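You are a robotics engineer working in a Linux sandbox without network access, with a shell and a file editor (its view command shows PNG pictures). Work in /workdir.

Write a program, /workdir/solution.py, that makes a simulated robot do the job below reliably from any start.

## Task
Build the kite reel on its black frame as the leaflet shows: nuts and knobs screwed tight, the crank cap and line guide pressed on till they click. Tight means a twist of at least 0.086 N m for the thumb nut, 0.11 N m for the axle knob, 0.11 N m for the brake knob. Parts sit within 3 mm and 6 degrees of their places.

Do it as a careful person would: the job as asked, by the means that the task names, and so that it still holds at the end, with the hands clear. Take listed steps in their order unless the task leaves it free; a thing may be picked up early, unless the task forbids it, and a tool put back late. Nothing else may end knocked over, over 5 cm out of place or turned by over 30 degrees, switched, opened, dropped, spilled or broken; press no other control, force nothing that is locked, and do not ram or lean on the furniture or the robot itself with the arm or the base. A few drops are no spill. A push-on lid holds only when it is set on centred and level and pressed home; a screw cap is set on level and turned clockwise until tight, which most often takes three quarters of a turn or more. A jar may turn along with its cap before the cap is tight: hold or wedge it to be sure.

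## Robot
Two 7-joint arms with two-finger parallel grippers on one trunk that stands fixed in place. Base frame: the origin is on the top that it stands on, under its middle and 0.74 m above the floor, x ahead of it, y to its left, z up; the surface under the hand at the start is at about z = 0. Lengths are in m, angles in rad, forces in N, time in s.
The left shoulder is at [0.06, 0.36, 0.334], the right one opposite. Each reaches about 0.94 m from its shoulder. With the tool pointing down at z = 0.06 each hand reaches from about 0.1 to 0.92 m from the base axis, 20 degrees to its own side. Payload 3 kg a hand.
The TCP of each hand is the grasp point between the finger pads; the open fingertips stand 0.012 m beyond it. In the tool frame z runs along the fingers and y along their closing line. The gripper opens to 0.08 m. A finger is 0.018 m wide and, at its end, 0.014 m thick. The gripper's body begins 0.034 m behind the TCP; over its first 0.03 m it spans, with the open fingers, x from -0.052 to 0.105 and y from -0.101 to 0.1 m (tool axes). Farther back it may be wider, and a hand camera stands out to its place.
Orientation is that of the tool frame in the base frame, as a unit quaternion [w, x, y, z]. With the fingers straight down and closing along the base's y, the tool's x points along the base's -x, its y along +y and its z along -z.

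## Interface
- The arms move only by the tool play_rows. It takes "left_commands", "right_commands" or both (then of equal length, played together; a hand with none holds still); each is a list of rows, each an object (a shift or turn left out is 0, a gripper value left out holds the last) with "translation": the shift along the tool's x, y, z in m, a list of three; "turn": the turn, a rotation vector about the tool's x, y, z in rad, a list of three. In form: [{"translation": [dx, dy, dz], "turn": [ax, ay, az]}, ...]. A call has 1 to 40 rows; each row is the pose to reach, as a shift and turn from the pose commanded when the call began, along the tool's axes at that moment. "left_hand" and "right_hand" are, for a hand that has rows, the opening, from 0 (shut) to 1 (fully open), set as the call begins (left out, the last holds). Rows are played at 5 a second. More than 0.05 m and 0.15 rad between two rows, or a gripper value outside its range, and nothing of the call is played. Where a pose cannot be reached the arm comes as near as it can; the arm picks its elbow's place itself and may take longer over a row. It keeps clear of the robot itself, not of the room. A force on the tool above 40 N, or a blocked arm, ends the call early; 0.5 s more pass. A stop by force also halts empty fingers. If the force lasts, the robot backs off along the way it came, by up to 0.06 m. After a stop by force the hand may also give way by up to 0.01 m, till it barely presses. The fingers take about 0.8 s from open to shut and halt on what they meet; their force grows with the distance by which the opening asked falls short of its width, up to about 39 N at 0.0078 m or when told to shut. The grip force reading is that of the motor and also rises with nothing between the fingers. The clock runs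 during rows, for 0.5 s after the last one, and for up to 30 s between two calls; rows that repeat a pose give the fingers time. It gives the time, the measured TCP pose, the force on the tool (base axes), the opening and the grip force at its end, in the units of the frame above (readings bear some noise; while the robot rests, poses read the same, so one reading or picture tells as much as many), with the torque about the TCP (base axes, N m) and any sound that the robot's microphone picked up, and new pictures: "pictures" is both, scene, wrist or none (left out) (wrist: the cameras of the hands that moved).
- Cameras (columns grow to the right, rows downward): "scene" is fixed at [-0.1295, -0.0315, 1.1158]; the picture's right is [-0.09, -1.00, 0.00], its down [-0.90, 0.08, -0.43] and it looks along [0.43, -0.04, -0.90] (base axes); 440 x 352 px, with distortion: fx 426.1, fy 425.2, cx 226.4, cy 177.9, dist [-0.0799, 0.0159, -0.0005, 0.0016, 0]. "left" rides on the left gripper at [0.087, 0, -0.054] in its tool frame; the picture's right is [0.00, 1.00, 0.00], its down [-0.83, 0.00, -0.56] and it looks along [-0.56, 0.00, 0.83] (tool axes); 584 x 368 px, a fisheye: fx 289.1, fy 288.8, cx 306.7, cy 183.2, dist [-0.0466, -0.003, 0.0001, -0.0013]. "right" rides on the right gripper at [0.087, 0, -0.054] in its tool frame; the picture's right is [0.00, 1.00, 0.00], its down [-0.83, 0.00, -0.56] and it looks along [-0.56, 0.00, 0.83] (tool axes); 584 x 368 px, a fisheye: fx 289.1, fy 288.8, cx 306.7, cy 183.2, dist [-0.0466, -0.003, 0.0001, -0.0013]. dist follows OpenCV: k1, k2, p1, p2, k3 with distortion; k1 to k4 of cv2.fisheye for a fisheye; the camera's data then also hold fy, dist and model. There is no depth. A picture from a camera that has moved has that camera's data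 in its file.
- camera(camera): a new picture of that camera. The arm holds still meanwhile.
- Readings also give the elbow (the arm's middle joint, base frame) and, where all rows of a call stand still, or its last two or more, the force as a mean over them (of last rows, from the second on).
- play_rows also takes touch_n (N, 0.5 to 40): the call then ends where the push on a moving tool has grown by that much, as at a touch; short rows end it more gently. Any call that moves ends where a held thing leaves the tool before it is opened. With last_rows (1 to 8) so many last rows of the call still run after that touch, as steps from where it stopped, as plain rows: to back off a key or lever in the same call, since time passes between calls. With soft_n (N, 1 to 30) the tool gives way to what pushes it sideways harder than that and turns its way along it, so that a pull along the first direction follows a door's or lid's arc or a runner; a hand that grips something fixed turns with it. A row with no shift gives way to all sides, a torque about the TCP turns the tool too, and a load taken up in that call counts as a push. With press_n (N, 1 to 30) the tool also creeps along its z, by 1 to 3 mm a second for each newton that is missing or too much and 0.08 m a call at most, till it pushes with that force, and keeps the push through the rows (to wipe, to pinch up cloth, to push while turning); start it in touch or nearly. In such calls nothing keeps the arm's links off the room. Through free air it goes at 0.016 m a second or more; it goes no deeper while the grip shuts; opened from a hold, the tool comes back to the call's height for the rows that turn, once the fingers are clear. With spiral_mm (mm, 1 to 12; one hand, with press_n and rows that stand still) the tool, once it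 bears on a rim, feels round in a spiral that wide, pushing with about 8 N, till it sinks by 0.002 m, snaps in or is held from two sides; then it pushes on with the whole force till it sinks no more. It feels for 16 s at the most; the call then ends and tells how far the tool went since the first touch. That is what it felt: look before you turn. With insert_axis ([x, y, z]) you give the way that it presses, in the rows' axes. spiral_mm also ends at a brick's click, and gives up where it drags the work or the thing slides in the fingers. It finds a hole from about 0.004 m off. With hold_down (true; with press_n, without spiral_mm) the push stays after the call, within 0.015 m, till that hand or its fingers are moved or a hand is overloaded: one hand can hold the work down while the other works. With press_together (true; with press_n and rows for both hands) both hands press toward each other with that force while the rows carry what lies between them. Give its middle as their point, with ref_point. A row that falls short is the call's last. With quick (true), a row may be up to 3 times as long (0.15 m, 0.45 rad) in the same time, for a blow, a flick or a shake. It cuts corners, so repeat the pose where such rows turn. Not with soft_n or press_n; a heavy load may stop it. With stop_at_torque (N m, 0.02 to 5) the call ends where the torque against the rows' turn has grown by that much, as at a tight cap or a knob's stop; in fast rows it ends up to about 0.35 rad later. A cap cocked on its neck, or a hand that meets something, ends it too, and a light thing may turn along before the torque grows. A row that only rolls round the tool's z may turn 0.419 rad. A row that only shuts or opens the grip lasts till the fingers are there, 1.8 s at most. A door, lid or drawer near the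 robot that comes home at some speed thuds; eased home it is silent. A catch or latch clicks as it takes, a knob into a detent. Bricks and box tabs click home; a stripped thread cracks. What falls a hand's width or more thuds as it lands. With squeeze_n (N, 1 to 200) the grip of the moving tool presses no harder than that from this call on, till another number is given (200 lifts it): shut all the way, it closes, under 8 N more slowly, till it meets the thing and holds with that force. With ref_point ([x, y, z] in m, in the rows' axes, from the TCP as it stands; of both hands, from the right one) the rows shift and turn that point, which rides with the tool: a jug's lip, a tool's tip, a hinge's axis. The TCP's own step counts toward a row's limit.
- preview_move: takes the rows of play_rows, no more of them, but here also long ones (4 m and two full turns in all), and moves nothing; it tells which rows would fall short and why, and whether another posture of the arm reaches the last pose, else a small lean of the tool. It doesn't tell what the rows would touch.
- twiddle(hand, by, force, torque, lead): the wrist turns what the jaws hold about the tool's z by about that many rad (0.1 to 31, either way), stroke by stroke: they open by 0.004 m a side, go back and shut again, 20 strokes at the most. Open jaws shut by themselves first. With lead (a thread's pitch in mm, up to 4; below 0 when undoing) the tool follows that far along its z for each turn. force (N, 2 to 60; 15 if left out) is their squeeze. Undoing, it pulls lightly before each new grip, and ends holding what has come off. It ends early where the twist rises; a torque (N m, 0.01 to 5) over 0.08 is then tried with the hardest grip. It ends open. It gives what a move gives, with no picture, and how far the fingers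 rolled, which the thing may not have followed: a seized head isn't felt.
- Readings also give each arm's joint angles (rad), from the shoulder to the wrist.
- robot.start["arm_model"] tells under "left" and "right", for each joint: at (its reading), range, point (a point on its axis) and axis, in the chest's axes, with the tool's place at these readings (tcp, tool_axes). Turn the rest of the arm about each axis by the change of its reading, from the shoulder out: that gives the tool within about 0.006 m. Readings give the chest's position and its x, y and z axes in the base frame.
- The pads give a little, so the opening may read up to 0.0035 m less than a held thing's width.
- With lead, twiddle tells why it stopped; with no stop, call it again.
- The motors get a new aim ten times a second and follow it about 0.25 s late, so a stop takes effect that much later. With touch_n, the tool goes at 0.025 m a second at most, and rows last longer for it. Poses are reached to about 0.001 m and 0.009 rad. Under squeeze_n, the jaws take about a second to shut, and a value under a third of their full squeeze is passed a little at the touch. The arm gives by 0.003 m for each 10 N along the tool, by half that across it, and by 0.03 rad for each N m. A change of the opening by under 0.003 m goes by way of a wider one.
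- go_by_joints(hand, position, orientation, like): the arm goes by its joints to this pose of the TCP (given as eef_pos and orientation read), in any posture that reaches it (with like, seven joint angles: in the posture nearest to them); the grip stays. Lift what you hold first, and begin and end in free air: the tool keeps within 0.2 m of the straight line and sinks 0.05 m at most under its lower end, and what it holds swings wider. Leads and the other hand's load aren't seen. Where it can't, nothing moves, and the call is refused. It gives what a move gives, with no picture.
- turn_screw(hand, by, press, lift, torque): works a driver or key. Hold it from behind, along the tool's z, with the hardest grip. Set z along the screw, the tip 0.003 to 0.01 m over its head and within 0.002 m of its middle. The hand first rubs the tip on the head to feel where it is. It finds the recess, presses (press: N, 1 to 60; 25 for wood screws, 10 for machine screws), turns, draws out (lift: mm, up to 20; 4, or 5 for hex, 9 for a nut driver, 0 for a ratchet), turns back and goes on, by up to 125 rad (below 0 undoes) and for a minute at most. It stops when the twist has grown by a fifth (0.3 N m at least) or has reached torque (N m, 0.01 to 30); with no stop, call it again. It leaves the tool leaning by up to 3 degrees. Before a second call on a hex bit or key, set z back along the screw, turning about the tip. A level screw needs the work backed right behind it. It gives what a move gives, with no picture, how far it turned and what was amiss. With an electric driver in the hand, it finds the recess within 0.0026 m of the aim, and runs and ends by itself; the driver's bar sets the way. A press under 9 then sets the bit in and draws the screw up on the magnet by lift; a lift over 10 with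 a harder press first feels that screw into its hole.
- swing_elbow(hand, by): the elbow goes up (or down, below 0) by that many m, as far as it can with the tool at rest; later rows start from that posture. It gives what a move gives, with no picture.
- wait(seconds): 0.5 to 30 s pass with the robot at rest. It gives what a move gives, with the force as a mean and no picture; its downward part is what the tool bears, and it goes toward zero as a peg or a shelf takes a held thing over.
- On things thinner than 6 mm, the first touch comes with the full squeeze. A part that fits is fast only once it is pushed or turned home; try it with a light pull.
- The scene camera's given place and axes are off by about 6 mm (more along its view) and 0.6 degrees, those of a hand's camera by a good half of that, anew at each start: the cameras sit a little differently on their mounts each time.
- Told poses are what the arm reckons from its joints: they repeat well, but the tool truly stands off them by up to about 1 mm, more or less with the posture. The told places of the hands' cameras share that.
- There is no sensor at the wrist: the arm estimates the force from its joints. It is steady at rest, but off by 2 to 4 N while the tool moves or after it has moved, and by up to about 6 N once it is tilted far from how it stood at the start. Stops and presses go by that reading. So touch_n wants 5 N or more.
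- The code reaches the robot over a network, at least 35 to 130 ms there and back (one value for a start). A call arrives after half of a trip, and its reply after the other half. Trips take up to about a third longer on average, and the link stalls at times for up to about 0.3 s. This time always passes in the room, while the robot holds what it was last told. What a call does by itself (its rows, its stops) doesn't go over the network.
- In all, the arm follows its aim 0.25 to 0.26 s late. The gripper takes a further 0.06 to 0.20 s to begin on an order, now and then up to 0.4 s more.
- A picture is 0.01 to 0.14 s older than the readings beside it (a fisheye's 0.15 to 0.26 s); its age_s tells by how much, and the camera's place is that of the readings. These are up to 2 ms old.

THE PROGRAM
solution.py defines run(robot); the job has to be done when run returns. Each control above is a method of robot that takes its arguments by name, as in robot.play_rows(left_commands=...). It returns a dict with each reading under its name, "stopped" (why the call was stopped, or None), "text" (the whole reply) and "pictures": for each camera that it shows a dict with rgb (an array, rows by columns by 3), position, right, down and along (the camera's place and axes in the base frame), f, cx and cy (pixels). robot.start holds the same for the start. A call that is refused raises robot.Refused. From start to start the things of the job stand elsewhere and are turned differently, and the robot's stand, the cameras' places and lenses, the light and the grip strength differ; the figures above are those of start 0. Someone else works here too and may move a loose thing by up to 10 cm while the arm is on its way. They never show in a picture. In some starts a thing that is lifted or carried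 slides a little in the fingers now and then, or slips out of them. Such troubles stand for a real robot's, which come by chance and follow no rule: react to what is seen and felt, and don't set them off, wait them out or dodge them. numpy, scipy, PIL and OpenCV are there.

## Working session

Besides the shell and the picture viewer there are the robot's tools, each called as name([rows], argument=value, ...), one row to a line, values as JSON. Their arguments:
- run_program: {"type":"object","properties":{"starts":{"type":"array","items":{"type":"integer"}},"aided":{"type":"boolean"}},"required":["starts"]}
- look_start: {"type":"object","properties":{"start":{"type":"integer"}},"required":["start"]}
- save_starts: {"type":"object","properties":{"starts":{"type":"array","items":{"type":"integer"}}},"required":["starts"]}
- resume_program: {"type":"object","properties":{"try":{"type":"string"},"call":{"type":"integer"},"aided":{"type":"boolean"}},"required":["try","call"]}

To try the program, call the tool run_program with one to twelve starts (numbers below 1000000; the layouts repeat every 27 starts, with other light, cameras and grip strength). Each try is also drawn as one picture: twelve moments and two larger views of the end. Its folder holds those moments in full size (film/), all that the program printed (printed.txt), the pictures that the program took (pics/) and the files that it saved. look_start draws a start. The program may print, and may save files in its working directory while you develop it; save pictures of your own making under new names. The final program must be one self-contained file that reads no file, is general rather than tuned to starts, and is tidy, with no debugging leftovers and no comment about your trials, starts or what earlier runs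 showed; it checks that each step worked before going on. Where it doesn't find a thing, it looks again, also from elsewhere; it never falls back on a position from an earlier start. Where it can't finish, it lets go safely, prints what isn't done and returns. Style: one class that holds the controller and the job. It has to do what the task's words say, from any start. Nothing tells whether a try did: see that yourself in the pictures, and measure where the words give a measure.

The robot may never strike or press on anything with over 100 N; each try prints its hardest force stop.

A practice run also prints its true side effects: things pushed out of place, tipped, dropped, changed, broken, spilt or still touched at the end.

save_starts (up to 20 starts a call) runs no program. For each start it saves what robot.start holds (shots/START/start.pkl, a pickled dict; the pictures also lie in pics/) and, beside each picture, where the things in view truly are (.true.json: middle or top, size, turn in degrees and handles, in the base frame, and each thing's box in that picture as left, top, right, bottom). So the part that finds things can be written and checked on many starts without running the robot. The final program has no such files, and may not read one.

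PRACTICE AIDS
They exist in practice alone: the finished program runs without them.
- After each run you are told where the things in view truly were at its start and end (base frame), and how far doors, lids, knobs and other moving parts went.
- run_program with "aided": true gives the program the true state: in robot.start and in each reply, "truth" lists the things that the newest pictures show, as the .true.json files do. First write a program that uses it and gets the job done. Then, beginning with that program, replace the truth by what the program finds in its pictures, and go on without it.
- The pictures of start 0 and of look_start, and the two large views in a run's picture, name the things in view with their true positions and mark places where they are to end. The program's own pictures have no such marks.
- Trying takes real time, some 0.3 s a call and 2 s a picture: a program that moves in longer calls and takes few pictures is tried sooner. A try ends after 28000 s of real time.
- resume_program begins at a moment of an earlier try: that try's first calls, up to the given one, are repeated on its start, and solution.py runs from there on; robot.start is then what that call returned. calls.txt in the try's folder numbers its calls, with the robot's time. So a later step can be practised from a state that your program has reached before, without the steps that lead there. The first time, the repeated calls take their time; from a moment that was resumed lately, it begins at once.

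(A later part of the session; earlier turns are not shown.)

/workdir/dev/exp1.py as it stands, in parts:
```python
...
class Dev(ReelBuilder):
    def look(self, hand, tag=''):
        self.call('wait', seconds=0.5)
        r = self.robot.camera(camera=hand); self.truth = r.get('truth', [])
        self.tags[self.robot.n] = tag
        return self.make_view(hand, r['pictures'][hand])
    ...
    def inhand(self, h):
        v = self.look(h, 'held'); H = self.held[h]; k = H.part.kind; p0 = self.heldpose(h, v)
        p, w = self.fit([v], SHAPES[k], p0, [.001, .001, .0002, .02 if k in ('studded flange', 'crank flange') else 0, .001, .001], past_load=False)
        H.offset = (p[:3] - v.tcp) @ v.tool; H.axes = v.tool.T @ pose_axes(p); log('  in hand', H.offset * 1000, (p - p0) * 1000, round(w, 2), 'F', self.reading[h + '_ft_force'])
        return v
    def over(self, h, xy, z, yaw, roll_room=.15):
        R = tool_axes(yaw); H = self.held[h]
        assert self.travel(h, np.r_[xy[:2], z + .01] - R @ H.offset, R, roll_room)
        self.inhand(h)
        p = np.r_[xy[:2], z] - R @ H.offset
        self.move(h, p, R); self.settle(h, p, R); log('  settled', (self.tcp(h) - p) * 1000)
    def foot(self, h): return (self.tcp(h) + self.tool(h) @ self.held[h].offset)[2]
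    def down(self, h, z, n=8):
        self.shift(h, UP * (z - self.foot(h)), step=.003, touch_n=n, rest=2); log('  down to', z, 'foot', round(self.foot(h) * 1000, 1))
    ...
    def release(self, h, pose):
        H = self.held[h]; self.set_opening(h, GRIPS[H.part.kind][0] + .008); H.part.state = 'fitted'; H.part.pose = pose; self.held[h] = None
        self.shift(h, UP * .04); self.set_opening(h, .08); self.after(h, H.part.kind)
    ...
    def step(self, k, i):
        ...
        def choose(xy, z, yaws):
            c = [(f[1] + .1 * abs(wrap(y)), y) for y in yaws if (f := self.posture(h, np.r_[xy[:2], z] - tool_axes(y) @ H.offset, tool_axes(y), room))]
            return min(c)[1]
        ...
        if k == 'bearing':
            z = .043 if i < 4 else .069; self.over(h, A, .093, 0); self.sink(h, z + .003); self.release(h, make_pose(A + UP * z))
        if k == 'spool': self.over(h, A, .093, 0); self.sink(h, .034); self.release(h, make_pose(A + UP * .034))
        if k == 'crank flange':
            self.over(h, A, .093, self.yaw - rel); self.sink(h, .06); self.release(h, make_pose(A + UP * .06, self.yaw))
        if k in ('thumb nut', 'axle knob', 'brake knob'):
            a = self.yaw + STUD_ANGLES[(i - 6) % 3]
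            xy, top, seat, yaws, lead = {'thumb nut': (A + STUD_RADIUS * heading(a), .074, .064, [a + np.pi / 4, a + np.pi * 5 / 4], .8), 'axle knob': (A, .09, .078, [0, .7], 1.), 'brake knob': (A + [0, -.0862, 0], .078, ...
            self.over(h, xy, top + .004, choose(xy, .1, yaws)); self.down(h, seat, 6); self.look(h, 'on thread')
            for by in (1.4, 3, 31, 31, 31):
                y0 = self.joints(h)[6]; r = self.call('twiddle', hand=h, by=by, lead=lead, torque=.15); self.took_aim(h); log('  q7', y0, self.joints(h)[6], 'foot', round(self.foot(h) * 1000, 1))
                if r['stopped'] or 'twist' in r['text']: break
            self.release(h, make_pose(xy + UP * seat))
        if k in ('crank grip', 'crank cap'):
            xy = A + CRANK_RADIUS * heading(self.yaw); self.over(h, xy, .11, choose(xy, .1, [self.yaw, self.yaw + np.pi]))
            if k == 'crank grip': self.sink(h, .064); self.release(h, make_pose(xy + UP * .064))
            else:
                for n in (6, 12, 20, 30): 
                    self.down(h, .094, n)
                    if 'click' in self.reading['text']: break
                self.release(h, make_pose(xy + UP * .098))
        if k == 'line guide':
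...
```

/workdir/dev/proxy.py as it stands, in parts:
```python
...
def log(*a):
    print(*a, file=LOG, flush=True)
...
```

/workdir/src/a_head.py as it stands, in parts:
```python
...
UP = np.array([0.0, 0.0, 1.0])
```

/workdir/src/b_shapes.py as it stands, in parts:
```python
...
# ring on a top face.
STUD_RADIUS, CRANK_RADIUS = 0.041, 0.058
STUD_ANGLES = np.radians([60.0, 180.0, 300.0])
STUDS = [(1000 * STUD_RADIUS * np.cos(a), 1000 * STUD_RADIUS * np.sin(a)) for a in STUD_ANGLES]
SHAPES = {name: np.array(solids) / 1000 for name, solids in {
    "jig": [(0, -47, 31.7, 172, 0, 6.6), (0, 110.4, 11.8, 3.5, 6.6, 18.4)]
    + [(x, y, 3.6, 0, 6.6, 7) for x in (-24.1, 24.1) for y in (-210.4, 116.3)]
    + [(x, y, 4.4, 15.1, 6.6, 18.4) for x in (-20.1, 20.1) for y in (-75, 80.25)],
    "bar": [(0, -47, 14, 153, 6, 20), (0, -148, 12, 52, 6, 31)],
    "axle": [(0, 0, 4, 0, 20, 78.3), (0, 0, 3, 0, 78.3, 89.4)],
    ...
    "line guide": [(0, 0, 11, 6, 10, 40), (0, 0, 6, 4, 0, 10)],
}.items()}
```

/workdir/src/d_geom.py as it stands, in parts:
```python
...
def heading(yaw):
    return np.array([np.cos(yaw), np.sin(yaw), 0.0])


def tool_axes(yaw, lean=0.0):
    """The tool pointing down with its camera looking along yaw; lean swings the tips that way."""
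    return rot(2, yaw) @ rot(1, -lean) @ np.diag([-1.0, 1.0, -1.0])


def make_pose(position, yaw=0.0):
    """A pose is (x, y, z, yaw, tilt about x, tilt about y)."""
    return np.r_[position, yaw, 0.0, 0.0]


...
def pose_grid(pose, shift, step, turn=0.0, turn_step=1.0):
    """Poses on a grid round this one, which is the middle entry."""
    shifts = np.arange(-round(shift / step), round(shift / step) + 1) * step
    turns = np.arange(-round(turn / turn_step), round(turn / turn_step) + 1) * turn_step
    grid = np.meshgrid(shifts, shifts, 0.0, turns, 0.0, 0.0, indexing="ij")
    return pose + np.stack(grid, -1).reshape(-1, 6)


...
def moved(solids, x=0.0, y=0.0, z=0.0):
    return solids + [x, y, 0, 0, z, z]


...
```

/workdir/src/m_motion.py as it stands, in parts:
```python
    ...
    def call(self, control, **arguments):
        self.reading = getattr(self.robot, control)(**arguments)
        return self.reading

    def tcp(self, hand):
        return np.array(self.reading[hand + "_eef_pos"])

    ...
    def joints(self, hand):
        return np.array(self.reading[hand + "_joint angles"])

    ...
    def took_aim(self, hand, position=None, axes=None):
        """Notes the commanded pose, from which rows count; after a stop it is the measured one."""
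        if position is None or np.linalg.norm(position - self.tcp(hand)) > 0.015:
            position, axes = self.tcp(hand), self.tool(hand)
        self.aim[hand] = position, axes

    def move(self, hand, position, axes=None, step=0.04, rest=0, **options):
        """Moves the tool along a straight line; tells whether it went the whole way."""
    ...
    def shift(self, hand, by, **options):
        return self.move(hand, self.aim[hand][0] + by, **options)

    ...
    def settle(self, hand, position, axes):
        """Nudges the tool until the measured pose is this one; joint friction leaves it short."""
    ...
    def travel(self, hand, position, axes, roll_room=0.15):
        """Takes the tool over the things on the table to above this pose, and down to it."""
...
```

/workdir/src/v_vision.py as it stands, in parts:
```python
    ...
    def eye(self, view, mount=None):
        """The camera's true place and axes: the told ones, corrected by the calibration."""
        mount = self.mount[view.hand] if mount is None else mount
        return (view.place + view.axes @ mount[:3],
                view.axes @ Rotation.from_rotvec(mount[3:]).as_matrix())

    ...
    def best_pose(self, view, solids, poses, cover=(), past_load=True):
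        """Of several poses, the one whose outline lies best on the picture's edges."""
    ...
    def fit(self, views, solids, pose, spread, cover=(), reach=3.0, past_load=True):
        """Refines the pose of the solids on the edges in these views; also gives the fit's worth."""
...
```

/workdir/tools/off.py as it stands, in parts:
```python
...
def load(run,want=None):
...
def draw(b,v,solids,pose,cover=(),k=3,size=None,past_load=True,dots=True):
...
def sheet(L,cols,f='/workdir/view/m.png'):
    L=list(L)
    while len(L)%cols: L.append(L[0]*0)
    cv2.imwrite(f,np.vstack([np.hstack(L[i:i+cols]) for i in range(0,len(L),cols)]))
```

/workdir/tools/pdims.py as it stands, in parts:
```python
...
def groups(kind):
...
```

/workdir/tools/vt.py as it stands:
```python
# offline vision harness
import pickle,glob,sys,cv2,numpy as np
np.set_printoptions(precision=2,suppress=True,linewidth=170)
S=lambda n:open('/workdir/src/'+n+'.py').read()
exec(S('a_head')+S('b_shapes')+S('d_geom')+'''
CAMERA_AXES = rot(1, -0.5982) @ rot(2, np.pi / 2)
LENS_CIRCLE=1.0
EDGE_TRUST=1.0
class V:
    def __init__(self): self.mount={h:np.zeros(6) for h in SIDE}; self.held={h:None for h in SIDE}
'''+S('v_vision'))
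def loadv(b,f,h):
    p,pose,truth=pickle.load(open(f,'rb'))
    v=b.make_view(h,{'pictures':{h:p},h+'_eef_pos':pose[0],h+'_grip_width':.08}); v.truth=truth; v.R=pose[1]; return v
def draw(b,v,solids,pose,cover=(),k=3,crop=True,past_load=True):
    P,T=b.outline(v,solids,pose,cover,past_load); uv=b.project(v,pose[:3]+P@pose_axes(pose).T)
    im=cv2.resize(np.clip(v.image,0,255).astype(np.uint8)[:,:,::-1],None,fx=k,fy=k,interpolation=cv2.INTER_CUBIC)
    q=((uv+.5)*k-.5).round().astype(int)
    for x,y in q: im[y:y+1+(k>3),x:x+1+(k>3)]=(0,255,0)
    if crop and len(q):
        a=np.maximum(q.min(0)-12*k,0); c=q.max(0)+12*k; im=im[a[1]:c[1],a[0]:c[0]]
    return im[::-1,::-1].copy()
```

```bash
cd /workdir; cat dev/collect.py; cat tools/off.py tools/pic.py tools/build.py tools/pdims.py tools/seq.py
```

```text
RESUME = '/workdir/runs/016_start0/state5.pkl'
STOP = 6
GRIPS = {"spacer": (.022, .002), "studded flange": (.034, .013), "bearing": (.022, .003), "spool": (.013, .015), "crank flange": (.034, .006),
         "thumb nut": (.019, .006), "axle knob": (.030, .007), "crank grip": (.020, .018), "crank cap": (.016, .003), "brake knob": (.026, .007), "line guide": (.022, .024)}
NAMES = {'reel spacer': 'spacer', 'line spool': 'spool', 'ball bearing': 'bearing'}
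FRAME = np.vstack([SHAPES[k] for k in ('jig', 'axle', 'brake post', 'socket')])
def height(kind): return SHAPES[kind][:, 5].max()
class Dev(ReelBuilder):
    def look(self, hand, tag=''):
        self.call('wait', seconds=0.5)
        r = self.robot.camera(camera=hand); self.truth = r.get('truth', [])
        self.tags[self.robot.n] = tag
        return self.make_view(hand, r['pictures'][hand])
    def thing(self, kind, pose, state='loose'): return SimpleNamespace(kind=kind, pose=pose, state=state)
    def setup(self):
        T = pickle.load(open('/workdir/dev/truths.pkl', 'rb'))[tuple(self.robot.start['pictures']['scene']['position'])][1]
        for t in T:
            k = NAMES.get(t['name'], t['name']); c = np.array(t['centre']) * [1, 1, 0]
            if k == 'reel frame':
                self.A = c + [0, .047, 0]
                self.fixtures += [self.thing(n, make_pose(self.A), 'fixed') for n in ('jig', 'bar', 'axle', 'brake post', 'socket')] + [self.thing('stand', make_pose(self.A + [-.1, .106, 0]), 'fixed')]
            elif k == 'leaflet': self.fixtures.append(self.thing(k, make_pose(c - [.097, 0, 0], np.radians(t['yaw'] + 90)), 'fixed'))
            else:
                p = self.thing(k, make_pose(c, np.radians(t['yaw']) + (np.pi / 2 if k == 'line guide' else 0))); self.parts.append(p)
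        for h in SIDE: self.rise(h, .33)
        for h in sorted(SIDE, key=lambda h: -SIDE[h] * self.tcp(h)[1]): self.park(h)
        for h, s in SIDE.items():
            views = []
            for d, yaw, l in [((0, 0, .19), 0, 0), ((0.02, 0, .125), 0, 0), ((0, 0, .125), -s * np.pi / 2, 0), ((0, 0, .15), np.pi, 0), ((0, 0, .125), s * np.pi / 2, 0), ((0.01, 0, .14), 0, -.4)]:
                assert self.travel(h, self.A + d, tool_axes(yaw, l)); views.append(self.look(h, 'cal'))
            pose = make_pose(self.A); M = []; cover = [SHAPES['bar']]
            for v in views:
                p, _ = self.best_pose(v, FRAME, pose_grid(pose, .014, .001), cover)
                p, w = self.fit([v], FRAME, p, [.01, .01, .004, .02, .01, .01], cover, 4.)
                M.append(self.match(v, FRAME, p, 1.5, cover))
            sp = [.02, .02, .0005, .05, .002, .002]; ms = [.005] * 3 + [.01] * 3; prior = pose.copy()
            for sc in (8, 3, 1): pose, self.mount[h], w = self.solve(M, pose, prior, sp, sc, ms)
            for k in range(3):
                M = [self.match(v, FRAME, pose, 1.5, cover) for v in views]
                pose, self.mount[h], w = self.solve(M, pose, prior, sp, .6, ms)
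            self.frame[h] = pose; log(h, (pose - prior) * 1000, self.mount[h] * 1000, w)

def run(robot):
    b = Dev(Proxy(robot)); b.tags = {}; b.setup()
    done = set()
    for h in ('right', 'left'):
      b.park(OTHER[h])
      for part in b.parts:
        if (part.pose[1] > 0) != (h == 'left') or part.kind in done: continue
        H = height(part.kind); room = cKDTree(b.obstacles()); pts = b.obstacles(); n = 0
        for yaw in np.arange(-1.5, 2) * np.pi / 2:
            R = tool_axes(yaw); c = part.pose[:3]
            for p in (c + heading(yaw) * .04 + UP * (H + .065), c + UP * (H + .03), c - heading(yaw) * .015 + UP * max(H - .002, .022)):
                f = b.posture(h, p, R, room)
                if not f or f[1] > 2.5 or b.hand_gap(p, R, .08, pts) < .005: continue
                if np.abs(b.aim[h][1] - R).max() < .05 and np.linalg.norm((b.tcp(h) - p)[:2]) < .06:
                    b.move(h, np.r_[p[:2], b.tcp(h)[2]], R); ok = b.move(h, p, R, touch_n=10)
                else: ok = b.travel(h, p, R)
                if ok: b.look(h, (part.kind, part.pose)); n += 1
        log(part.kind, h, n)
        if n >= 6: done.add(part.kind)
    pickle.dump((b.tags, b.mount, b.frame), open('tags.pkl', 'wb'))
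# offline: rebuild views from a run's replies with the current sources
import sys,pickle,cv2,numpy as np
sys.path.insert(0,'/workdir/tools')
import build
from pic import replies
np.set_printoptions(precision=2,suppress=True,linewidth=170)
exec(compile(build.text(),'sol','exec'))
def load(run,want=None):
    b=None; V={}
    for n,name,a,r in replies(run):
        if r=='refused': continue
        if name=='start':
            st=r if 'arm_model' in r else dict(r,arm_model=pickle.load(open('/workdir/shots/0/start.pkl','rb'))['arm_model'])
            b=ReelBuilder(SimpleNamespace(start=st))
        if 'left_eef_pos' in r: b.reading=r
        if name=='camera' and a['camera']!='scene' and (want is None or want(n)):
            V[n]=b.make_view(a['camera'],r['pictures'][a['camera']]); V[n].truth=r.get('truth'); V[n].n=n
    return b,V
def draw(b,v,solids,pose,cover=(),k=3,size=None,past_load=True,dots=True):
    P,T=b.outline(v,solids,pose,cover,past_load); uv=b.project(v,pose[:3]+P@pose_axes(pose).T)
    im=cv2.resize(np.clip(v.image,0,255).astype(np.uint8)[:,:,::-1],None,fx=k,fy=k,interpolation=cv2.INTER_CUBIC)
    q=((uv+.5)*k-.5).round().astype(int)
    if dots:
        for x,y in q: im[y:y+1+(k>3),x:x+1+(k>3)]=(0,255,0)
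    if size:
        c=(q.min(0)+q.max(0))/2 if len(q) else np.array([292,184])*k
        im=cv2.getRectSubPix(im,size,tuple(map(float,np.round(c))))
    return im[::-1,::-1].copy()
def sheet(L,cols,f='/workdir/view/m.png'):
    L=list(L)
    while len(L)%cols: L.append(L[0]*0)
    cv2.imwrite(f,np.vstack([np.hstack(L[i:i+cols]) for i in range(0,len(L),cols)]))
# pic.py run cols scale n1 n2 ... [x0 y0 x1 y1 via CROP env]; pictures turned so that they look upright
import sys,pickle,cv2,os,numpy as np
def replies(run):
    f=open(f'/workdir/runs/{run}/replies.pkl','rb')
    while True:
        try: yield pickle.load(f)
        except EOFError: return
if __name__=='__main__':
    run=sys.argv[1]; cols=int(sys.argv[2]); k=float(sys.argv[3]); want=[int(a) for a in sys.argv[4:]]; ims={}
    x0,y0,x1,y1=eval(os.environ.get('CROP','0,0,584,368'))
    for n,name,a,r in replies(run):
        if name=='camera' and n in want:
            im=r['pictures'][a['camera']]['rgb'][:,:,::-1]
            if a['camera']!='scene': im=im[::-1,::-1]
            im=cv2.resize(np.ascontiguousarray(im[y0:y1,x0:x1]),None,fx=k,fy=k,interpolation=cv2.INTER_CUBIC)
            cv2.putText(im,str(n),(2,12),0,.45,(0,255,255),1); ims[n]=im
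    L=[ims[n] for n in want if n in ims]
    while len(L)%cols: L.append(L[0]*0)
    cv2.imwrite('/workdir/view/m.png',np.vstack([np.hstack(L[i:i+cols]) for i in range(0,len(L),cols)]))
import sys
S=lambda n:open('/workdir/src/'+n+'.py').read()
ORDER=['a_head','b_shapes','c_robot','c_job','d_geom','e_kin','k_class','m_motion','v_vision','w_find','x_skills','z_job']
def text(): 
    import os
    return ''.join(S(n) for n in ORDER if os.path.exists('/workdir/src/'+n+'.py'))
if __name__=='__main__':
    t=text()
    for n in sys.argv[1:]: t+='\n\n'+open('/workdir/dev/'+n+'.py').read()
    compile(t,'s','exec'); open('/workdir/solution.py','w').write(t); print(len(t.splitlines()),'lines')
from off import *
import re
src=open('/workdir/tools/dims.py').read(); exec(src[src.index('def fitdims'):src.index("if __name__")])
def studs(d,ang=(60,180,300)): return [(d.sr*np.cos(np.radians(a)),d.sr*np.sin(np.radians(a))) for a in ang]
M={
'spacer':(lambda d:[(0,0,d.r,0,d.b,d.t),(0,0,-d.h,0,d.u,d.u)],dict(r=11,b=0,t=10,h=4.4,u=10)),
'bearing':(lambda d:[(0,0,d.r,0,d.b,d.t),(0,0,-d.q,0,d.v,d.v),(0,0,-d.o,0,d.u,d.u),(0,0,-d.i,0,d.u,d.u),(0,0,-d.h,0,d.u,d.u)],dict(r=11,b=0,t=7,o=8.7,i=6.8,h=4.2,u=7.5,q=11.1,v=6.7)),
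'thumb nut':(lambda d:[(0,0,d.r,0,d.b,d.t)],dict(r=9.3,b=0,t=17)),
'axle knob':(lambda d:[(0,0,d.r,0,d.b,d.t)],dict(r=15,b=0,t=20)),
'crank grip':(lambda d:[(0,0,d.r,0,d.b,d.t),(0,0,-d.h,0,d.u,d.u)],dict(r=10,b=0,t=34,h=4.3,u=34)),
'crank cap':(lambda d:[(0,0,d.r,0,d.b,d.t)],dict(r=8,b=0,t=12)),
'brake knob':(lambda d:[(0,0,d.s,0,d.b,d.u),(0,0,d.r,0,d.u,d.t)],dict(s=20,b=.5,u=2.5,r=12,t=21)),
'line guide':(lambda d:[(0,0,d.a,d.b,d.u,d.t),(0,0,d.c,d.e,d.z,d.u)],dict(a=10.5,b=5.5,u=10.5,t=39.5,c=6,e=4,z=0)),
'spool':(lambda d:[(0,0,d.r,0,d.b,d.t),(0,0,-d.q,0,d.t,d.t),(0,0,-d.h,0,d.t,d.t)],dict(r=58,b=0,t=26,h=44,q=58)),
'studded flange':(lambda d:[(0,0,d.r,0,0,d.u),(0,0,d.hr,0,d.u,d.t),(0,0,-d.h,0,d.t,d.t)]+[(x,y,d.p,0,d.u,d.s) for x,y in studs(d)],dict(r=70,u=4,hr=17,t=22,h=11.5,sr=41,p=2.5,s=44)),
'crank flange':(lambda d:[(0,0,d.r,0,0,d.u),(0,0,d.hr,0,d.u,d.t),(0,0,-d.h,0,d.t,d.t),(d.cr,0,d.p,0,d.u,d.s)]+[(x,y,-d.o,0,d.u,d.u) for x,y in studs(d)],dict(r=70,u=4,hr=17,t=17,h=11.5,sr=41,p=3,s=46,cr=58,o=3)),
}
def groups(kind):
    G=[]
    for run in ('018_start0','018_start4'):
        tags,mount,frame=pickle.load(open(f'/workdir/runs/{run}/tags.pkl','rb'))
        b,V=load(run,lambda n:tags[n]!='cal' and tags[n][0]==kind); b.mount=mount; by={}
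        for n,v in V.items(): by.setdefault(tuple(tags[n][1]),[]).append(v)
        for p,vs in by.items():
            p=np.array(p)
            if len(vs)<5 or (kind=='thumb nut' and abs(p[1]+.221)<.001): continue
            if 'flange' in kind: p[3]-=np.pi/2
            G.append(dict(b=b,views=vs,pose=p,spread=[.002,.002,.0003,.03*(kind in('line guide','studded flange','crank flange')),0,0],mspread=[0]*6))
    return G
if __name__=='__main__':
  for kind in (sys.argv[1:] or M):
    G=groups(kind); print(kind,end=' ')
    D,S=fitdims(*M[kind],G,iters=6,reach0=4.)
    for g in G:
        E=[]
        for v in g['views']:
            p,w=g['b'].fit([v],S,g['pose'],[.003,.003,0,g['spread'][3],0,0]); e=(p-g['pose'])[:3]@v.tool*1000
            r=g['pose'][:3]+[0,0,S[:,5].max()]-g['b'].eye(v)[0]; E.append((np.degrees(np.arctan2(np.hypot(*r[:2]),-r[2])),e[0],e[1],w))
        E=np.array(E); print('   ',(g['pose']-g['prior'])[:4]*1000,*[f"| {E[m,0].mean():.0f}deg x{E[m,1].mean():.2f}±{E[m,1].std():.2f} y{E[m,2].mean():.2f}±{E[m,2].std():.2f} w{E[m,3].mean():.2f}" for m in (E[:,0]<30,(E[:,0]>30)&(E[:,0]<52),E[:,0]>52) if m.any()])
import sys; sys.path.insert(0,'/workdir/tools')
from pic import replies
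import numpy as np
np.set_printoptions(precision=1,suppress=True,linewidth=170)
lo,hi=int(sys.argv[2]),int(sys.argv[3]); h='right'
for n,name,a,r in replies(sys.argv[1]):
    h=a.get('hand') or a.get('camera') or ('left' if 'left_commands' in a else 'right' if 'right_commands' in a else h)
    if lo<=n<=hi and r!='refused' and 'left_eef_pos' in r and (name!='wait' or len(sys.argv)>4):
        print(n,name[:5],h[0],r['time'],np.array(r[h+'_eef_pos'])*1000,'F',r[h+'_ft_force'],'w',r[h+'_grip_width'],r[h+'_finger_force'],{k:(round(v,3) if isinstance(v,float) else v) for k,v in a.items() if k in('touch_n','press_n','left_hand','right_hand','by')},(r['stopped'] or '')[:70])
```

View /workdir/start0/pics/000_scene.png

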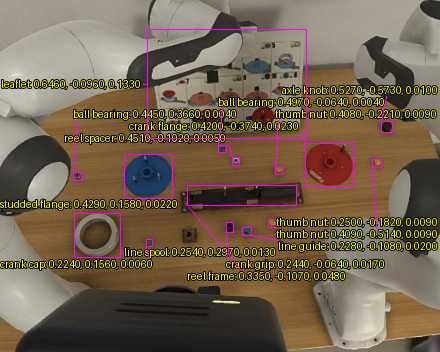

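```bash
cd /workdir/tools; cat dims.py; python3 - <<'E'
from pdims import *
L=[]
for kind in ('thumb nut','axle knob','brake knob','crank cap','crank grip','line guide'):
    G=groups(kind); g=G[0]
    vs=g['views']; vs=sorted(vs,key=lambda v:np.linalg.norm(g['b'].eye(v)[0]-g['pose'][:3]))
    for v in (vs[0],vs[len(vs)//2],vs[-1]):
        L.append(draw(g['b'],v,SHAPES[kind],g['pose'],k=4,size=(330,300),dots=False))
L=[L[i*3+j] for j in range(3) for i in range(6)]
sheet(L,6)
E
```

```text
from vt import *
from scipy.spatial import cKDTree
def fitdims(build,D,groups,cover=(),iters=8,reach0=3.,dsig=2.,verbose=True):
    """groups: list of dict(b,views,pose,spread,mspread)"""
    names=list(D); d0=np.array([D[n] for n in names],float); d=d0.copy()
    for g in groups: g.setdefault('prior',g['pose'].copy())
    for it in range(iters):
        reach=max(1.5,reach0*.75**it); sc=reach/2.5
        mk=lambda dd:np.array(build(SimpleNamespace(**dict(zip(names,dd)))))/1000
        solids=mk(d); N=len(d)+12*len(groups); H=np.zeros((N,N)); G=np.zeros(N); inl=[]
        for gi,g in enumerate(groups):
            b=g['b']; h=g['views'][0].hand; x=np.r_[g['pose'],b.mount[h]]
            idx=np.r_[np.arange(len(d)),len(d)+12*gi+np.arange(12)]
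            for v in g['views']:
                m=b.match(v,solids,g['pose'],reach,g.get('cover',cover),g.get('past',True))
                if m is None: continue
                eye=(b.eye(v)[0]-x[:3])@pose_axes(x[:6]); P0,_=edges_of(solids,eye); k=cKDTree(P0).query(m.points)[1]
                f=lambda P,x:((b.project(v,x[:3]+P@pose_axes(x[:6]).T,x[6:])-m.pixels)*m.normals).sum(1)
                r=f(m.points,x); J=[]
                for i in range(len(d)):
                    P=edges_of(mk(d+1e-4*np.eye(len(d))[i]),eye)[0]
                    J.append((f(P[k],x)-r)/1e-4 if len(P)==len(P0) else 0*r)
                J+=[(f(m.points,x+1e-5*np.eye(12)[i])-r)/1e-5 for i in range(12)]
                J=np.array(J).T; w=m.weights/(1+(r/sc)**2)**2
                H[np.ix_(idx,idx)]+=J.T@(J*w[:,None]); G[idx]+=J.T@(w*r); inl.append(np.mean(m.weights*(np.abs(r)<.9)))
            s=np.maximum(np.r_[g['spread'],g['mspread']],1e-8); j=idx[len(d):]
            H[j,j]+=s**-2.; G[j]+=(x-np.r_[g['prior'],np.where(s[6:]<1e-7,x[6:],0)])/s**2
        j=np.arange(len(d)); H[j,j]+=dsig**-2; G[j]+=(d-d0)/dsig**2
        st=-np.linalg.solve(H,G); d+=st[:len(d)]
        for gi,g in enumerate(groups):
            e=st[len(d)+12*gi:][:12]; g['pose']=g['pose']+e[:6]; h=g['views'][0].hand; g['b'].mount[h]=g['b'].mount[h]+e[6:]
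    if verbose: print(round(np.mean(inl),3),{n:round(float(x),2) for n,x in zip(names,d)})
    return dict(zip(names,d)),mk(d)
if __name__=='__main__':
    from caltest import calib
    def build(d):
        return [(0,(d.py1+d.py0)/2,d.px,(d.py1-d.py0)/2,0,d.pz),(0,d.ey,d.ex,d.eh,d.pz,d.bz)]+[(x,y,d.sr,0,d.pz,d.sz) for x in(-d.sx,d.sx) for y in (d.sy0,d.sy1)]+[(x,y,d.bw,d.bl,d.pz,d.bz) for x in(-d.bx,d.bx) for y in (d.by0,d.by1)]+\
         [(0,0,d.ar,0,d.fz,d.az),(0,0,d.tr,0,d.az,d.tz),(0,d.qy,d.qr,0,d.fz,d.qz),(0,d.qy,d.tr,0,d.qz,d.qt),(0,d.gy,d.gx,d.gh,d.fz,d.gz),(0,d.gy,-d.hx,-d.hy,d.hz,d.hz)]
    D=dict(py1=122.5,py0=-215.5,px=31,pz=6,ey=110.5,ex=12.5,eh=4,bz=16,sr=3.5,sz=7.2,sx=24,sy0=-208,sy1=115,bw=4,bl=15,bx=18.5,by0=-76,by1=82,ar=4,fz=20,az=78,tr=2.8,tz=90,qy=-85,qr=8,qz=66,qt=78,gy=92,gx=10,gh=8,gz=30,hx=6.3,hy=4.3,hz=29)
    solids=np.array(build(SimpleNamespace(**D)))/1000; cover=[SHAPES['bar']]; G=[]
    for st,A in ((0,(.335,-.06)),(13,(.335,-.16)),(18,(.235,-.01))):
      for h in SIDE:
        b=V(); views=[loadv(b,f'/workdir/runs/008_start{st}/cal_{h}_{i}.pkl',h) for i in range(10)]
        pose,w=calib(b,h,views,make_pose([*A,0]),solids,cover)
        G.append(dict(b=b,views=views,pose=pose,prior=make_pose([*A,0]),spread=[.02,.02,.0003,.05,.002,.002],mspread=[.005]*3+[.01]*3))
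    D,solids=fitdims(build,D,G,cover,10,3.)
    for g in G: print((g['pose']-g['prior'])*1000,g['b'].mount[g['views'][0].hand]*1000)
    g=G[4]; cv2.imwrite('/workdir/view/m.png',draw(g['b'],g['views'][1],solids,g['pose'],cover,3,False)[400:900])
```

View /workdir/view/m.png

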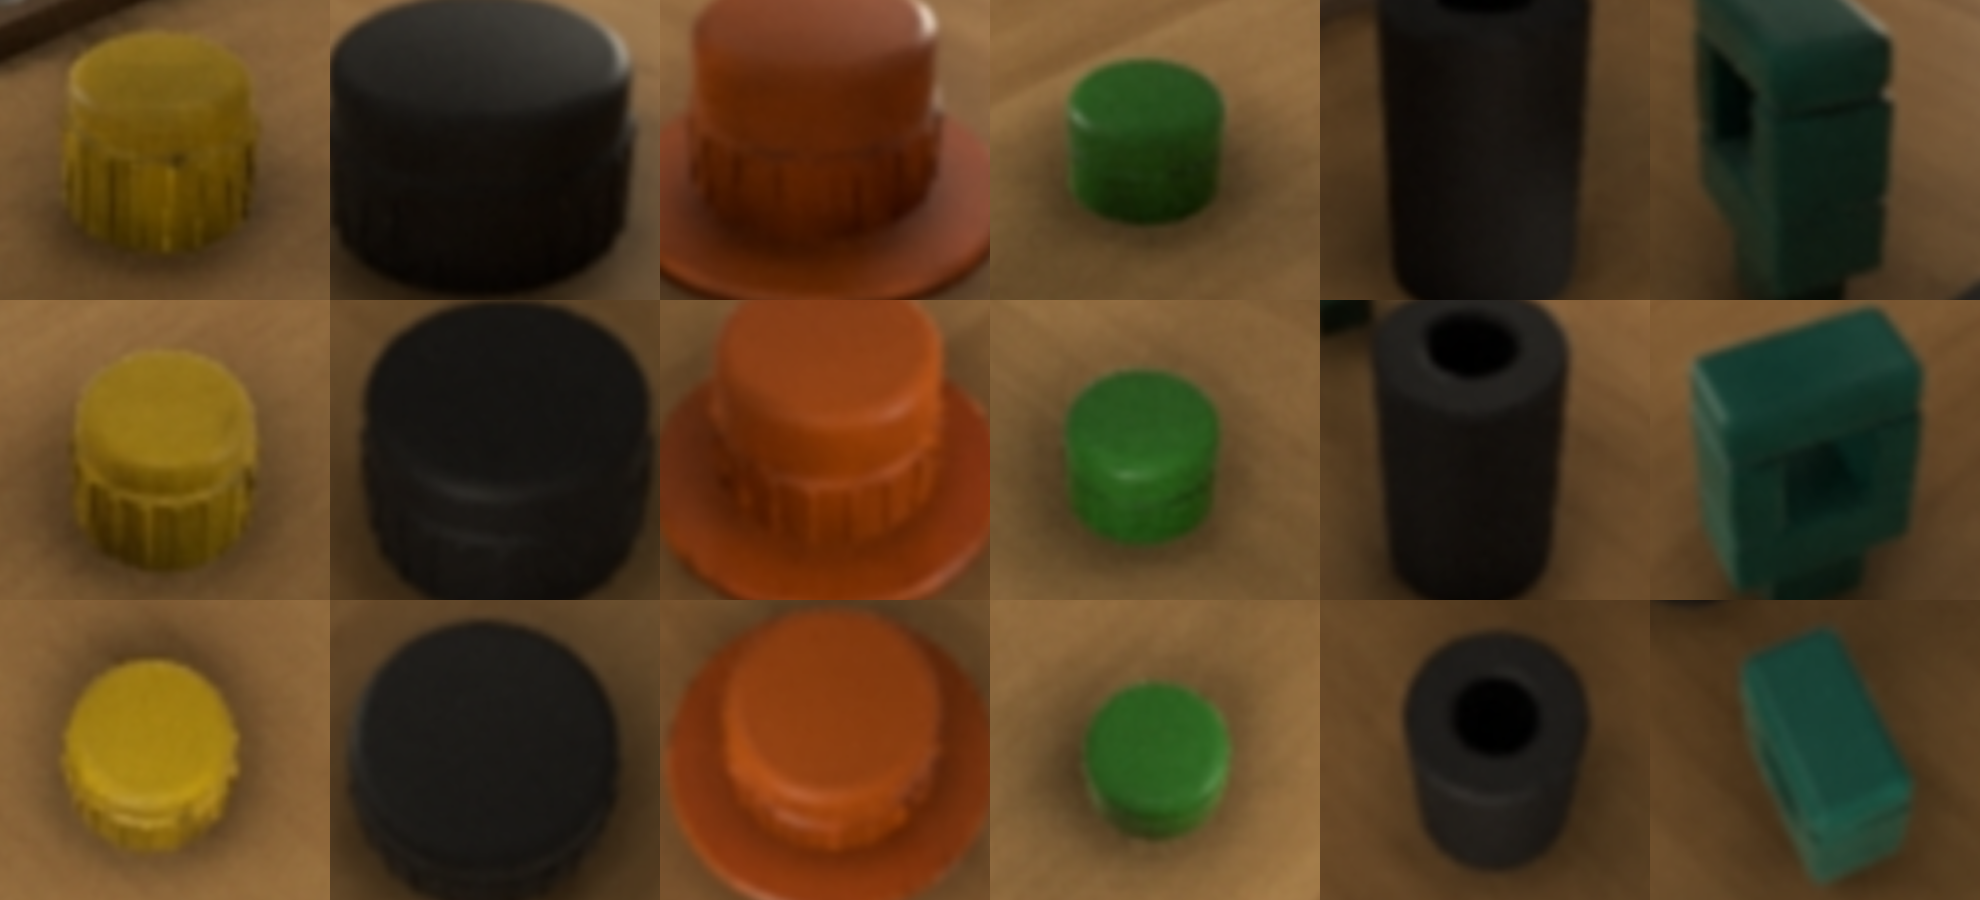

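```bash
cd /workdir/tools; python3 - <<'E'
import re
s=open('pdims.py').read()
s=s.replace("""'thumb nut':(lambda d:[(0,0,d.r,0,d.b,d.t)],dict(r=9.3,b=0,t=17)),""","""'thumb nut':(lambda d:[(0,0,d.r,0,d.b,d.u),(0,0,d.q,0,d.u,d.t)],dict(r=9.5,b=0,u=10,q=8.8,t=16.5)),""")
s=s.replace("""'axle knob':(lambda d:[(0,0,d.r,0,d.b,d.t)],dict(r=15,b=0,t=20)),""","""'axle knob':(lambda d:[(0,0,d.r,0,d.b,d.u),(0,0,d.q,0,d.u,d.t)],dict(r=15.1,b=0,u=12,q=14.4,t=19.5)),""")
s=s.replace("""(0,0,d.r,0,d.u,d.t)],dict(s=20,b=.5,u=2.5,r=12,t=21))""","""(0,0,d.r,0,d.u,d.v),(0,0,d.q,0,d.v,d.t)],dict(s=20,b=.5,u=2.5,r=12.3,v=12,q=11.6,t=21))""")
open('pdims.py','w').write(s)
E
time python3 pdims.py 'thumb nut' 'axle knob' 'brake knob'
```

```text
thumb nut 0.643 {'r': 9.65, 'b': 0.95, 'u': 10.78, 'q': 9.01, 't': 15.77}
    [-0.93  0.71  0.02  0.  ] | 20deg x0.21±0.14 y0.21±0.13 w0.75 | 45deg x-0.12±0.12 y0.08±0.19 w0.76 | 59deg x-0.19±0.34 y0.16±0.07 w0.62
axle knob 0.412 {'r': 15.03, 'b': 0.63, 'u': 12.27, 'q': 14.52, 't': 19.18}
    [ 0.21 -1.14  0.01  0.  ] | 20deg x0.45±0.42 y0.15±0.41 w0.61 | 46deg x0.05±0.61 y0.27±0.42 w0.64 | 62deg x-0.42±0.44 y0.26±0.38 w0.65
brake knob 0.581 {'s': 19.97, 'b': 1.23, 'u': 2.56, 'r': 12.02, 'v': 12.38, 'q': 11.49, 't': 21.1}
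    [ 0.29 -0.89  0.08  0.  ] | 20deg x0.03±0.30 y0.20±0.13 w0.75 | 46deg x-0.13±0.49 y0.27±0.16 w0.59 | 63deg x-0.24±0.36 y0.27±0.17 w0.55
    [-0.42  0.95 -0.05  0.  ] | 20deg x0.13±0.11 y0.20±0.14 w0.79 | 45deg x-0.34±0.45 y0.10±0.17 w0.62 | 62deg x-0.30±0.52 y0.08±0.18 w0.59
real	0m4.378s
user	0m4.248s
sys	0m0.242s
```

```bash
cd /workdir; python3 - <<'E'
s=open('src/b_shapes.py').read()
a=s.index('    "spacer":'); b=s.index('}.items()}')
s=s[:a]+'''    "spacer": [(0, 0, 10.9, 0, 0.5, 9.7), (0, 0, -4.4, 0, 9.8, 9.8)],
    "bearing": [(0, 0, 10.9, 0, 0, 6.5)] + [(0, 0, -r, 0, 7.7, 7.7) for r in (8.5, 6.7, 4.2)],
    "studded flange": [(0, 0, 69.7, 0, 0, 4.2), (0, 0, 16.9, 0, 4.2, 21.9), (0, 0, -11.4, 0, 22, 22)]
    + [(x, y, 2.5, 0, 4.2, 43.2) for x, y in STUDS],
    "spool": [(0, 0, 58.1, 0, 1.4, 26.2), (0, 0, -43.8, 0, 26.3, 26.3)],
    "crank flange": [(0, 0, 69.7, 0, 0, 3.9), (0, 0, 16.8, 0, 3.9, 15.7), (0, 0, -11.3, 0, 15.8, 15.8),
                     (1000 * CRANK_RADIUS, 0, 3.4, 0, 3.9, 46.2)]
    + [(x, y, -3, 0, 4, 4) for x, y in STUDS],
    "thumb nut": [(0, 0, 9.6, 0, 0.8, 10.8), (0, 0, 9, 0, 10.8, 15.9)],
    "axle knob": [(0, 0, 15, 0, 0.6, 12.3), (0, 0, 14.5, 0, 12.3, 19.2)],
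    "crank grip": [(0, 0, 9.9, 0, 0.8, 33.6), (0, 0, -4.4, 0, 33.7, 33.7)],
    "crank cap": [(0, 0, 7.8, 0, 0.5, 11.1)],
    "brake knob": [(0, 0, 20, 0, 1.2, 2.6), (0, 0, 12, 0, 2.6, 12.4), (0, 0, 11.5, 0, 12.4, 21.1)],
    "line guide": [(0, 0, 5.5, 4, 1.1, 10.6), (0, 0, 10.5, 5.4, 10.6, 39.1)],
'''+s[b:]
s=s.replace('STUD_RADIUS, CRANK_RADIUS = 0.041, 0.058','STUD_RADIUS, CRANK_RADIUS = 0.0402, 0.0575')
open('src/b_shapes.py','w').write(s)
E
grep -v '#' runs/017_start0/log.txt | tail -22 | cut -c1-200; python3 tools/seq.py 017_start0 385 460 | cut -c1-150 | grep came | head -20
```

```text
  TRUTH ball bearing [0.336, -0.059, 0.073] [0.07, 0.077] 15.0 0
  TRUTH reel frame [0.335, -0.107, 0.048] [0.006, 0.09] -90.0 0
== step 6 thumb nut call 385 t 514.6
  reel yaw [179.67 180.23] [0.43 0.64 0.87] 0.4
thumb nut right fit [0. 0. 0. 0. 0. 0.] 0.0
  grasp lean -0.2
  at grasp [-0.3  -0.36 14.7 ] 0.4 tcp z 0.0148
  width 0.0176 38.9 [1.0, -1.3, 0.7]
  in hand [-0.23 -0.43 14.7 ] [ 0.03 -0.12  0.02  0.   -0.   -0.  ] 0.44 F [0.3, -1.3, -1.1]
  down to -0.003 foot 0.1
thumb nut right fit [0.07 0.   0.4  0.   0.   0.  ] 0.43
  grasp lean 0
  at grasp [ 0.08  0.48 17.04] 0.37 tcp z 0.018
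  width 0.0176 38.4 [1.2, -1.8, -0.2]
  in hand [-0.22 -0.01 17.1 ] [ 0.5  -0.5   0.04  0.   -0.    0.03] 0.35 F [0.0, -1.5, -2.0]
  in hand [-0.85 -0.08 17.05] [-0.11  0.63  0.05  0.    0.01  0.01] 0.27 F [1.2, -0.5, 0.1]
  settled [ 0.17 -0.19  0.15]
  down to 0.064 foot 72.5
  q7 -1.033 0.365 foot 72.5
  q7 0.365 0.367 foot 75.4
  TRUTH thumb nut [0.304, -0.096, 0.073] [0.061, 0.085] 114.0 90
  TRUTH reel frame [0.335, -0.107, 0.048] [0.006, 0.09] -90.0 0
```

```bash
cd /workdir; python3 - <<'E'
import pickle
t=pickle.load(open('runs/017_start0/tags.pkl','rb')); print({k:v for k,v in t.items() if k>=385})
E
```

```text
{385: 'after bearing', 389: 'reel', 396: 'thumb nut', 406: 'thumb nut', 411: 'held', 423: 'thumb nut', 428: 'thumb nut', 434: 'thumb nut', 443: 'thumb nut', 448: 'held', 452: 'held', 457: 'on thread', 464: 'after thumb nut', 467: 'after thumb nut'}
```

```bash
cd /workdir; python3 tools/pic.py 017_start0 2 1.5 389 452 457 464
```

```text
(no output)
```

View /workdir/view/m.png

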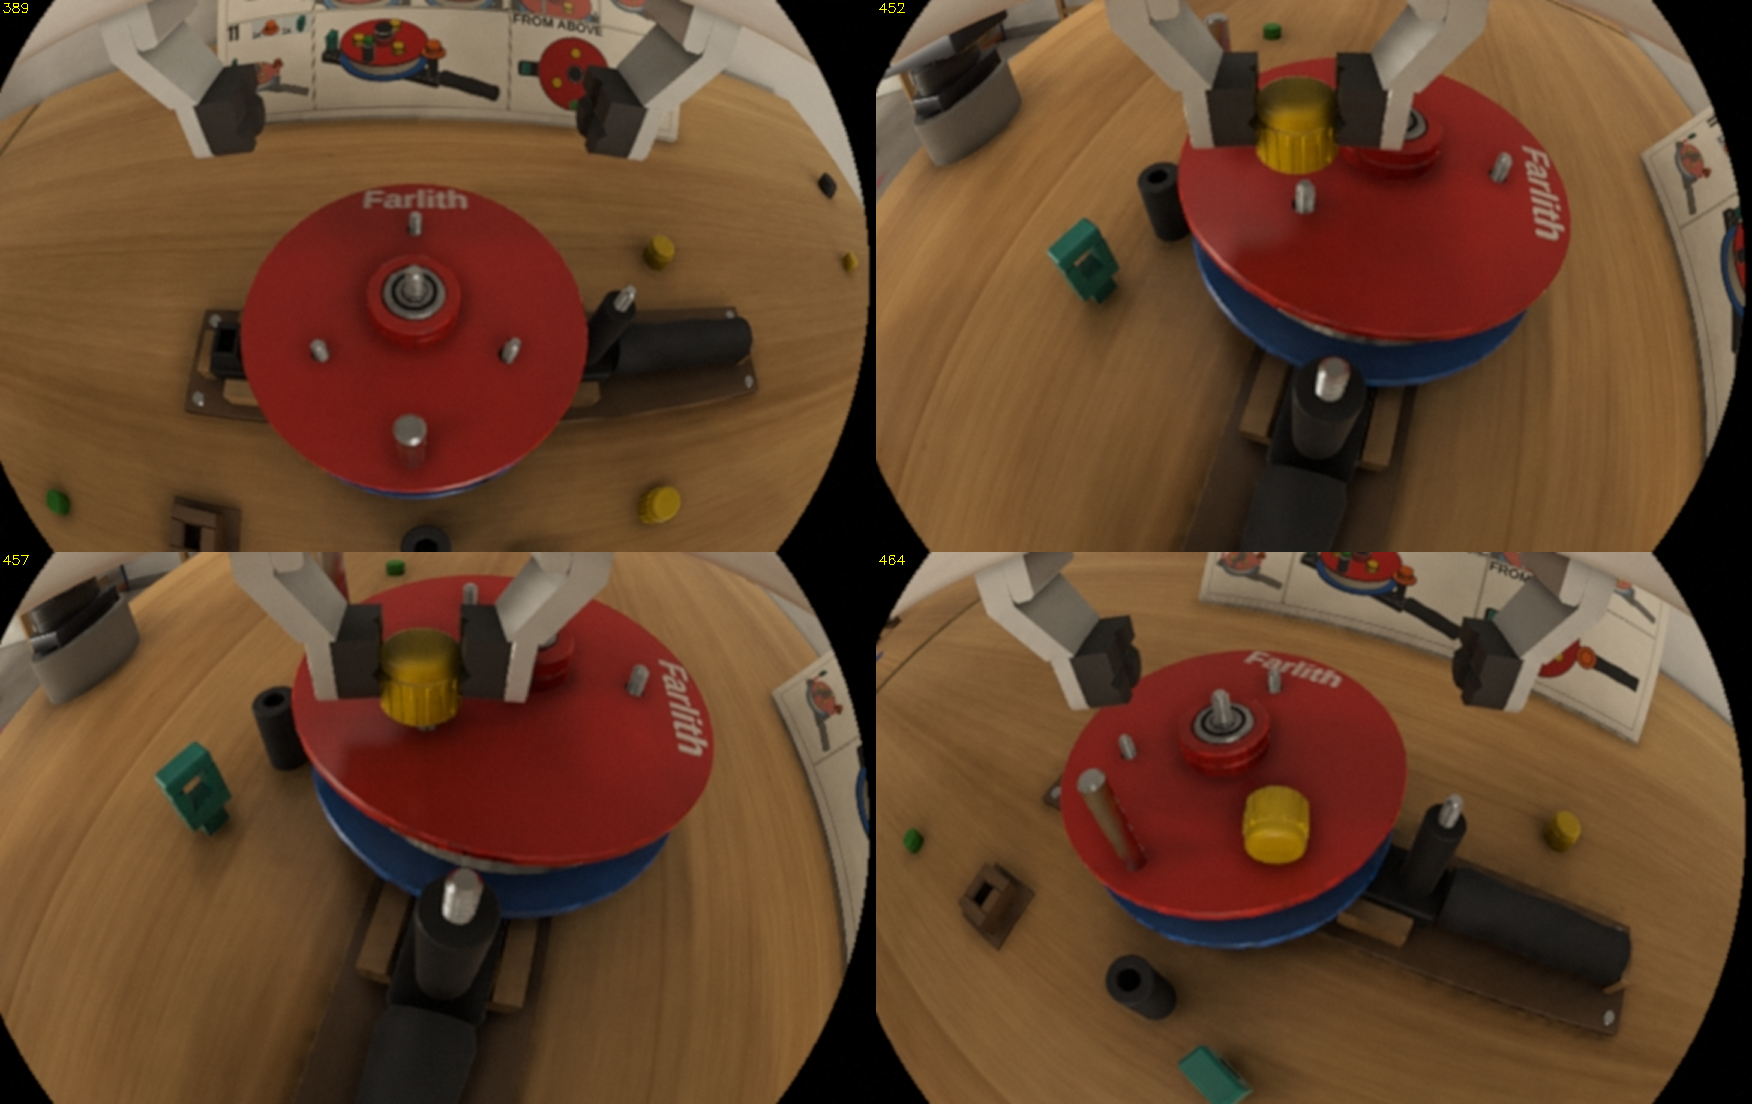

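```bash
cd /workdir; python3 - <<'E'
s=open('dev/exp1.py').read()
s=s.replace("RESUME = '/workdir/runs/016_start0/state5.pkl'\nSTOP = 6","RESUME = '/workdir/runs/017_start0/state6.pkl'\nSTOP = 6")
a=s.index("            self.over(h, xy, top + .004, choose(xy, .1, yaws)); self.down(h, seat, 6)")
b=s.index("        if k in ('crank grip', 'crank cap'):")
s=s[:a]+'''            yaw = choose(xy, .1, yaws); S = {'thumb nut': np.array([[0, 0, .0025, 0, .064, .0732]]), 'axle knob': moved(SHAPES['axle'][1:]), 'brake knob': moved(SHAPES['brake post'], y=.0862)}[k]
            xy = self.aimat(h, xy, top + .004, yaw, S, 1.5)
            self.down(h, seat, 6); self.look(h, 'on thread'); self.save(i + .5)
            self.shift(h, np.zeros(3), rest=1, press_n=8, spiral_mm=1.5); log('  spiral foot', round(self.foot(h) * 1000, 1)); self.look(h, 'on thread')
            for by in (1.4, 3, 31, 31, 31):
                y0 = self.joints(h)[6]; r = self.call('twiddle', hand=h, by=by, lead=lead, torque=.15); self.took_aim(h); log('  q7', y0, self.joints(h)[6], 'foot', round(self.foot(h) * 1000, 1)); self.look(h, 'twiddled')
                if r['stopped'] or 'twist' in r['text'] or 'nothing' in r['text']: break
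            self.release(h, make_pose(xy + UP * seat))
'''+s[b:]
s=s.replace("    def foot(self, h):",'''    def save(self, i): pickle.dump((i, self.robot.n, {a: v for a, v in self.__dict__.items() if a not in ('robot', 'reading')}), open(f'state{i}.pkl', 'wb')); log('saved', i, self.robot.n)
    def aimat(self, h, xy, z, yaw, S, roll_room=.15, tyaw=0.):
        R = tool_axes(yaw); H = self.held[h]; p = np.r_[xy[:2], z + .014] - R @ H.offset
        assert self.travel(h, p + heading(yaw) * .05 + UP * .025, R, roll_room); v1 = self.inhand(h)
        self.move(h, p + UP * .025, R); self.move(h, p, R); v2 = self.inhand(h)
        pose = make_pose(np.r_[xy[:2], 0], tyaw); pose, sc = self.best_pose(v1, S, pose_grid(pose, .006, .0005))
        for vs in ([v1], [v2], [v1, v2]):
            q, w = self.fit(vs, S, pose, [.003, .003, .001 if len(vs) > 1 else 0, 0, 0, 0]); log('  target', (q[:3] - np.r_[xy[:2], 0]) @ R * 1000, round(w, 2))
        xy = q[:3] * [1, 1, 0]; p = np.r_[xy[:2], z] - R @ H.offset
        self.move(h, p, R); self.settle(h, p, R); log('  settled', (self.tcp(h) - p) * 1000)
        return xy
    def foot(self, h):''')
s=s.replace("""[.001, .001, .0002, .02 if k""","""[.0005, .001, .0002, .02 if k""")
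open('dev/exp1.py','w').write(s)
E
python3 tools/build.py proxy exp1
```

```text
822 lines
```

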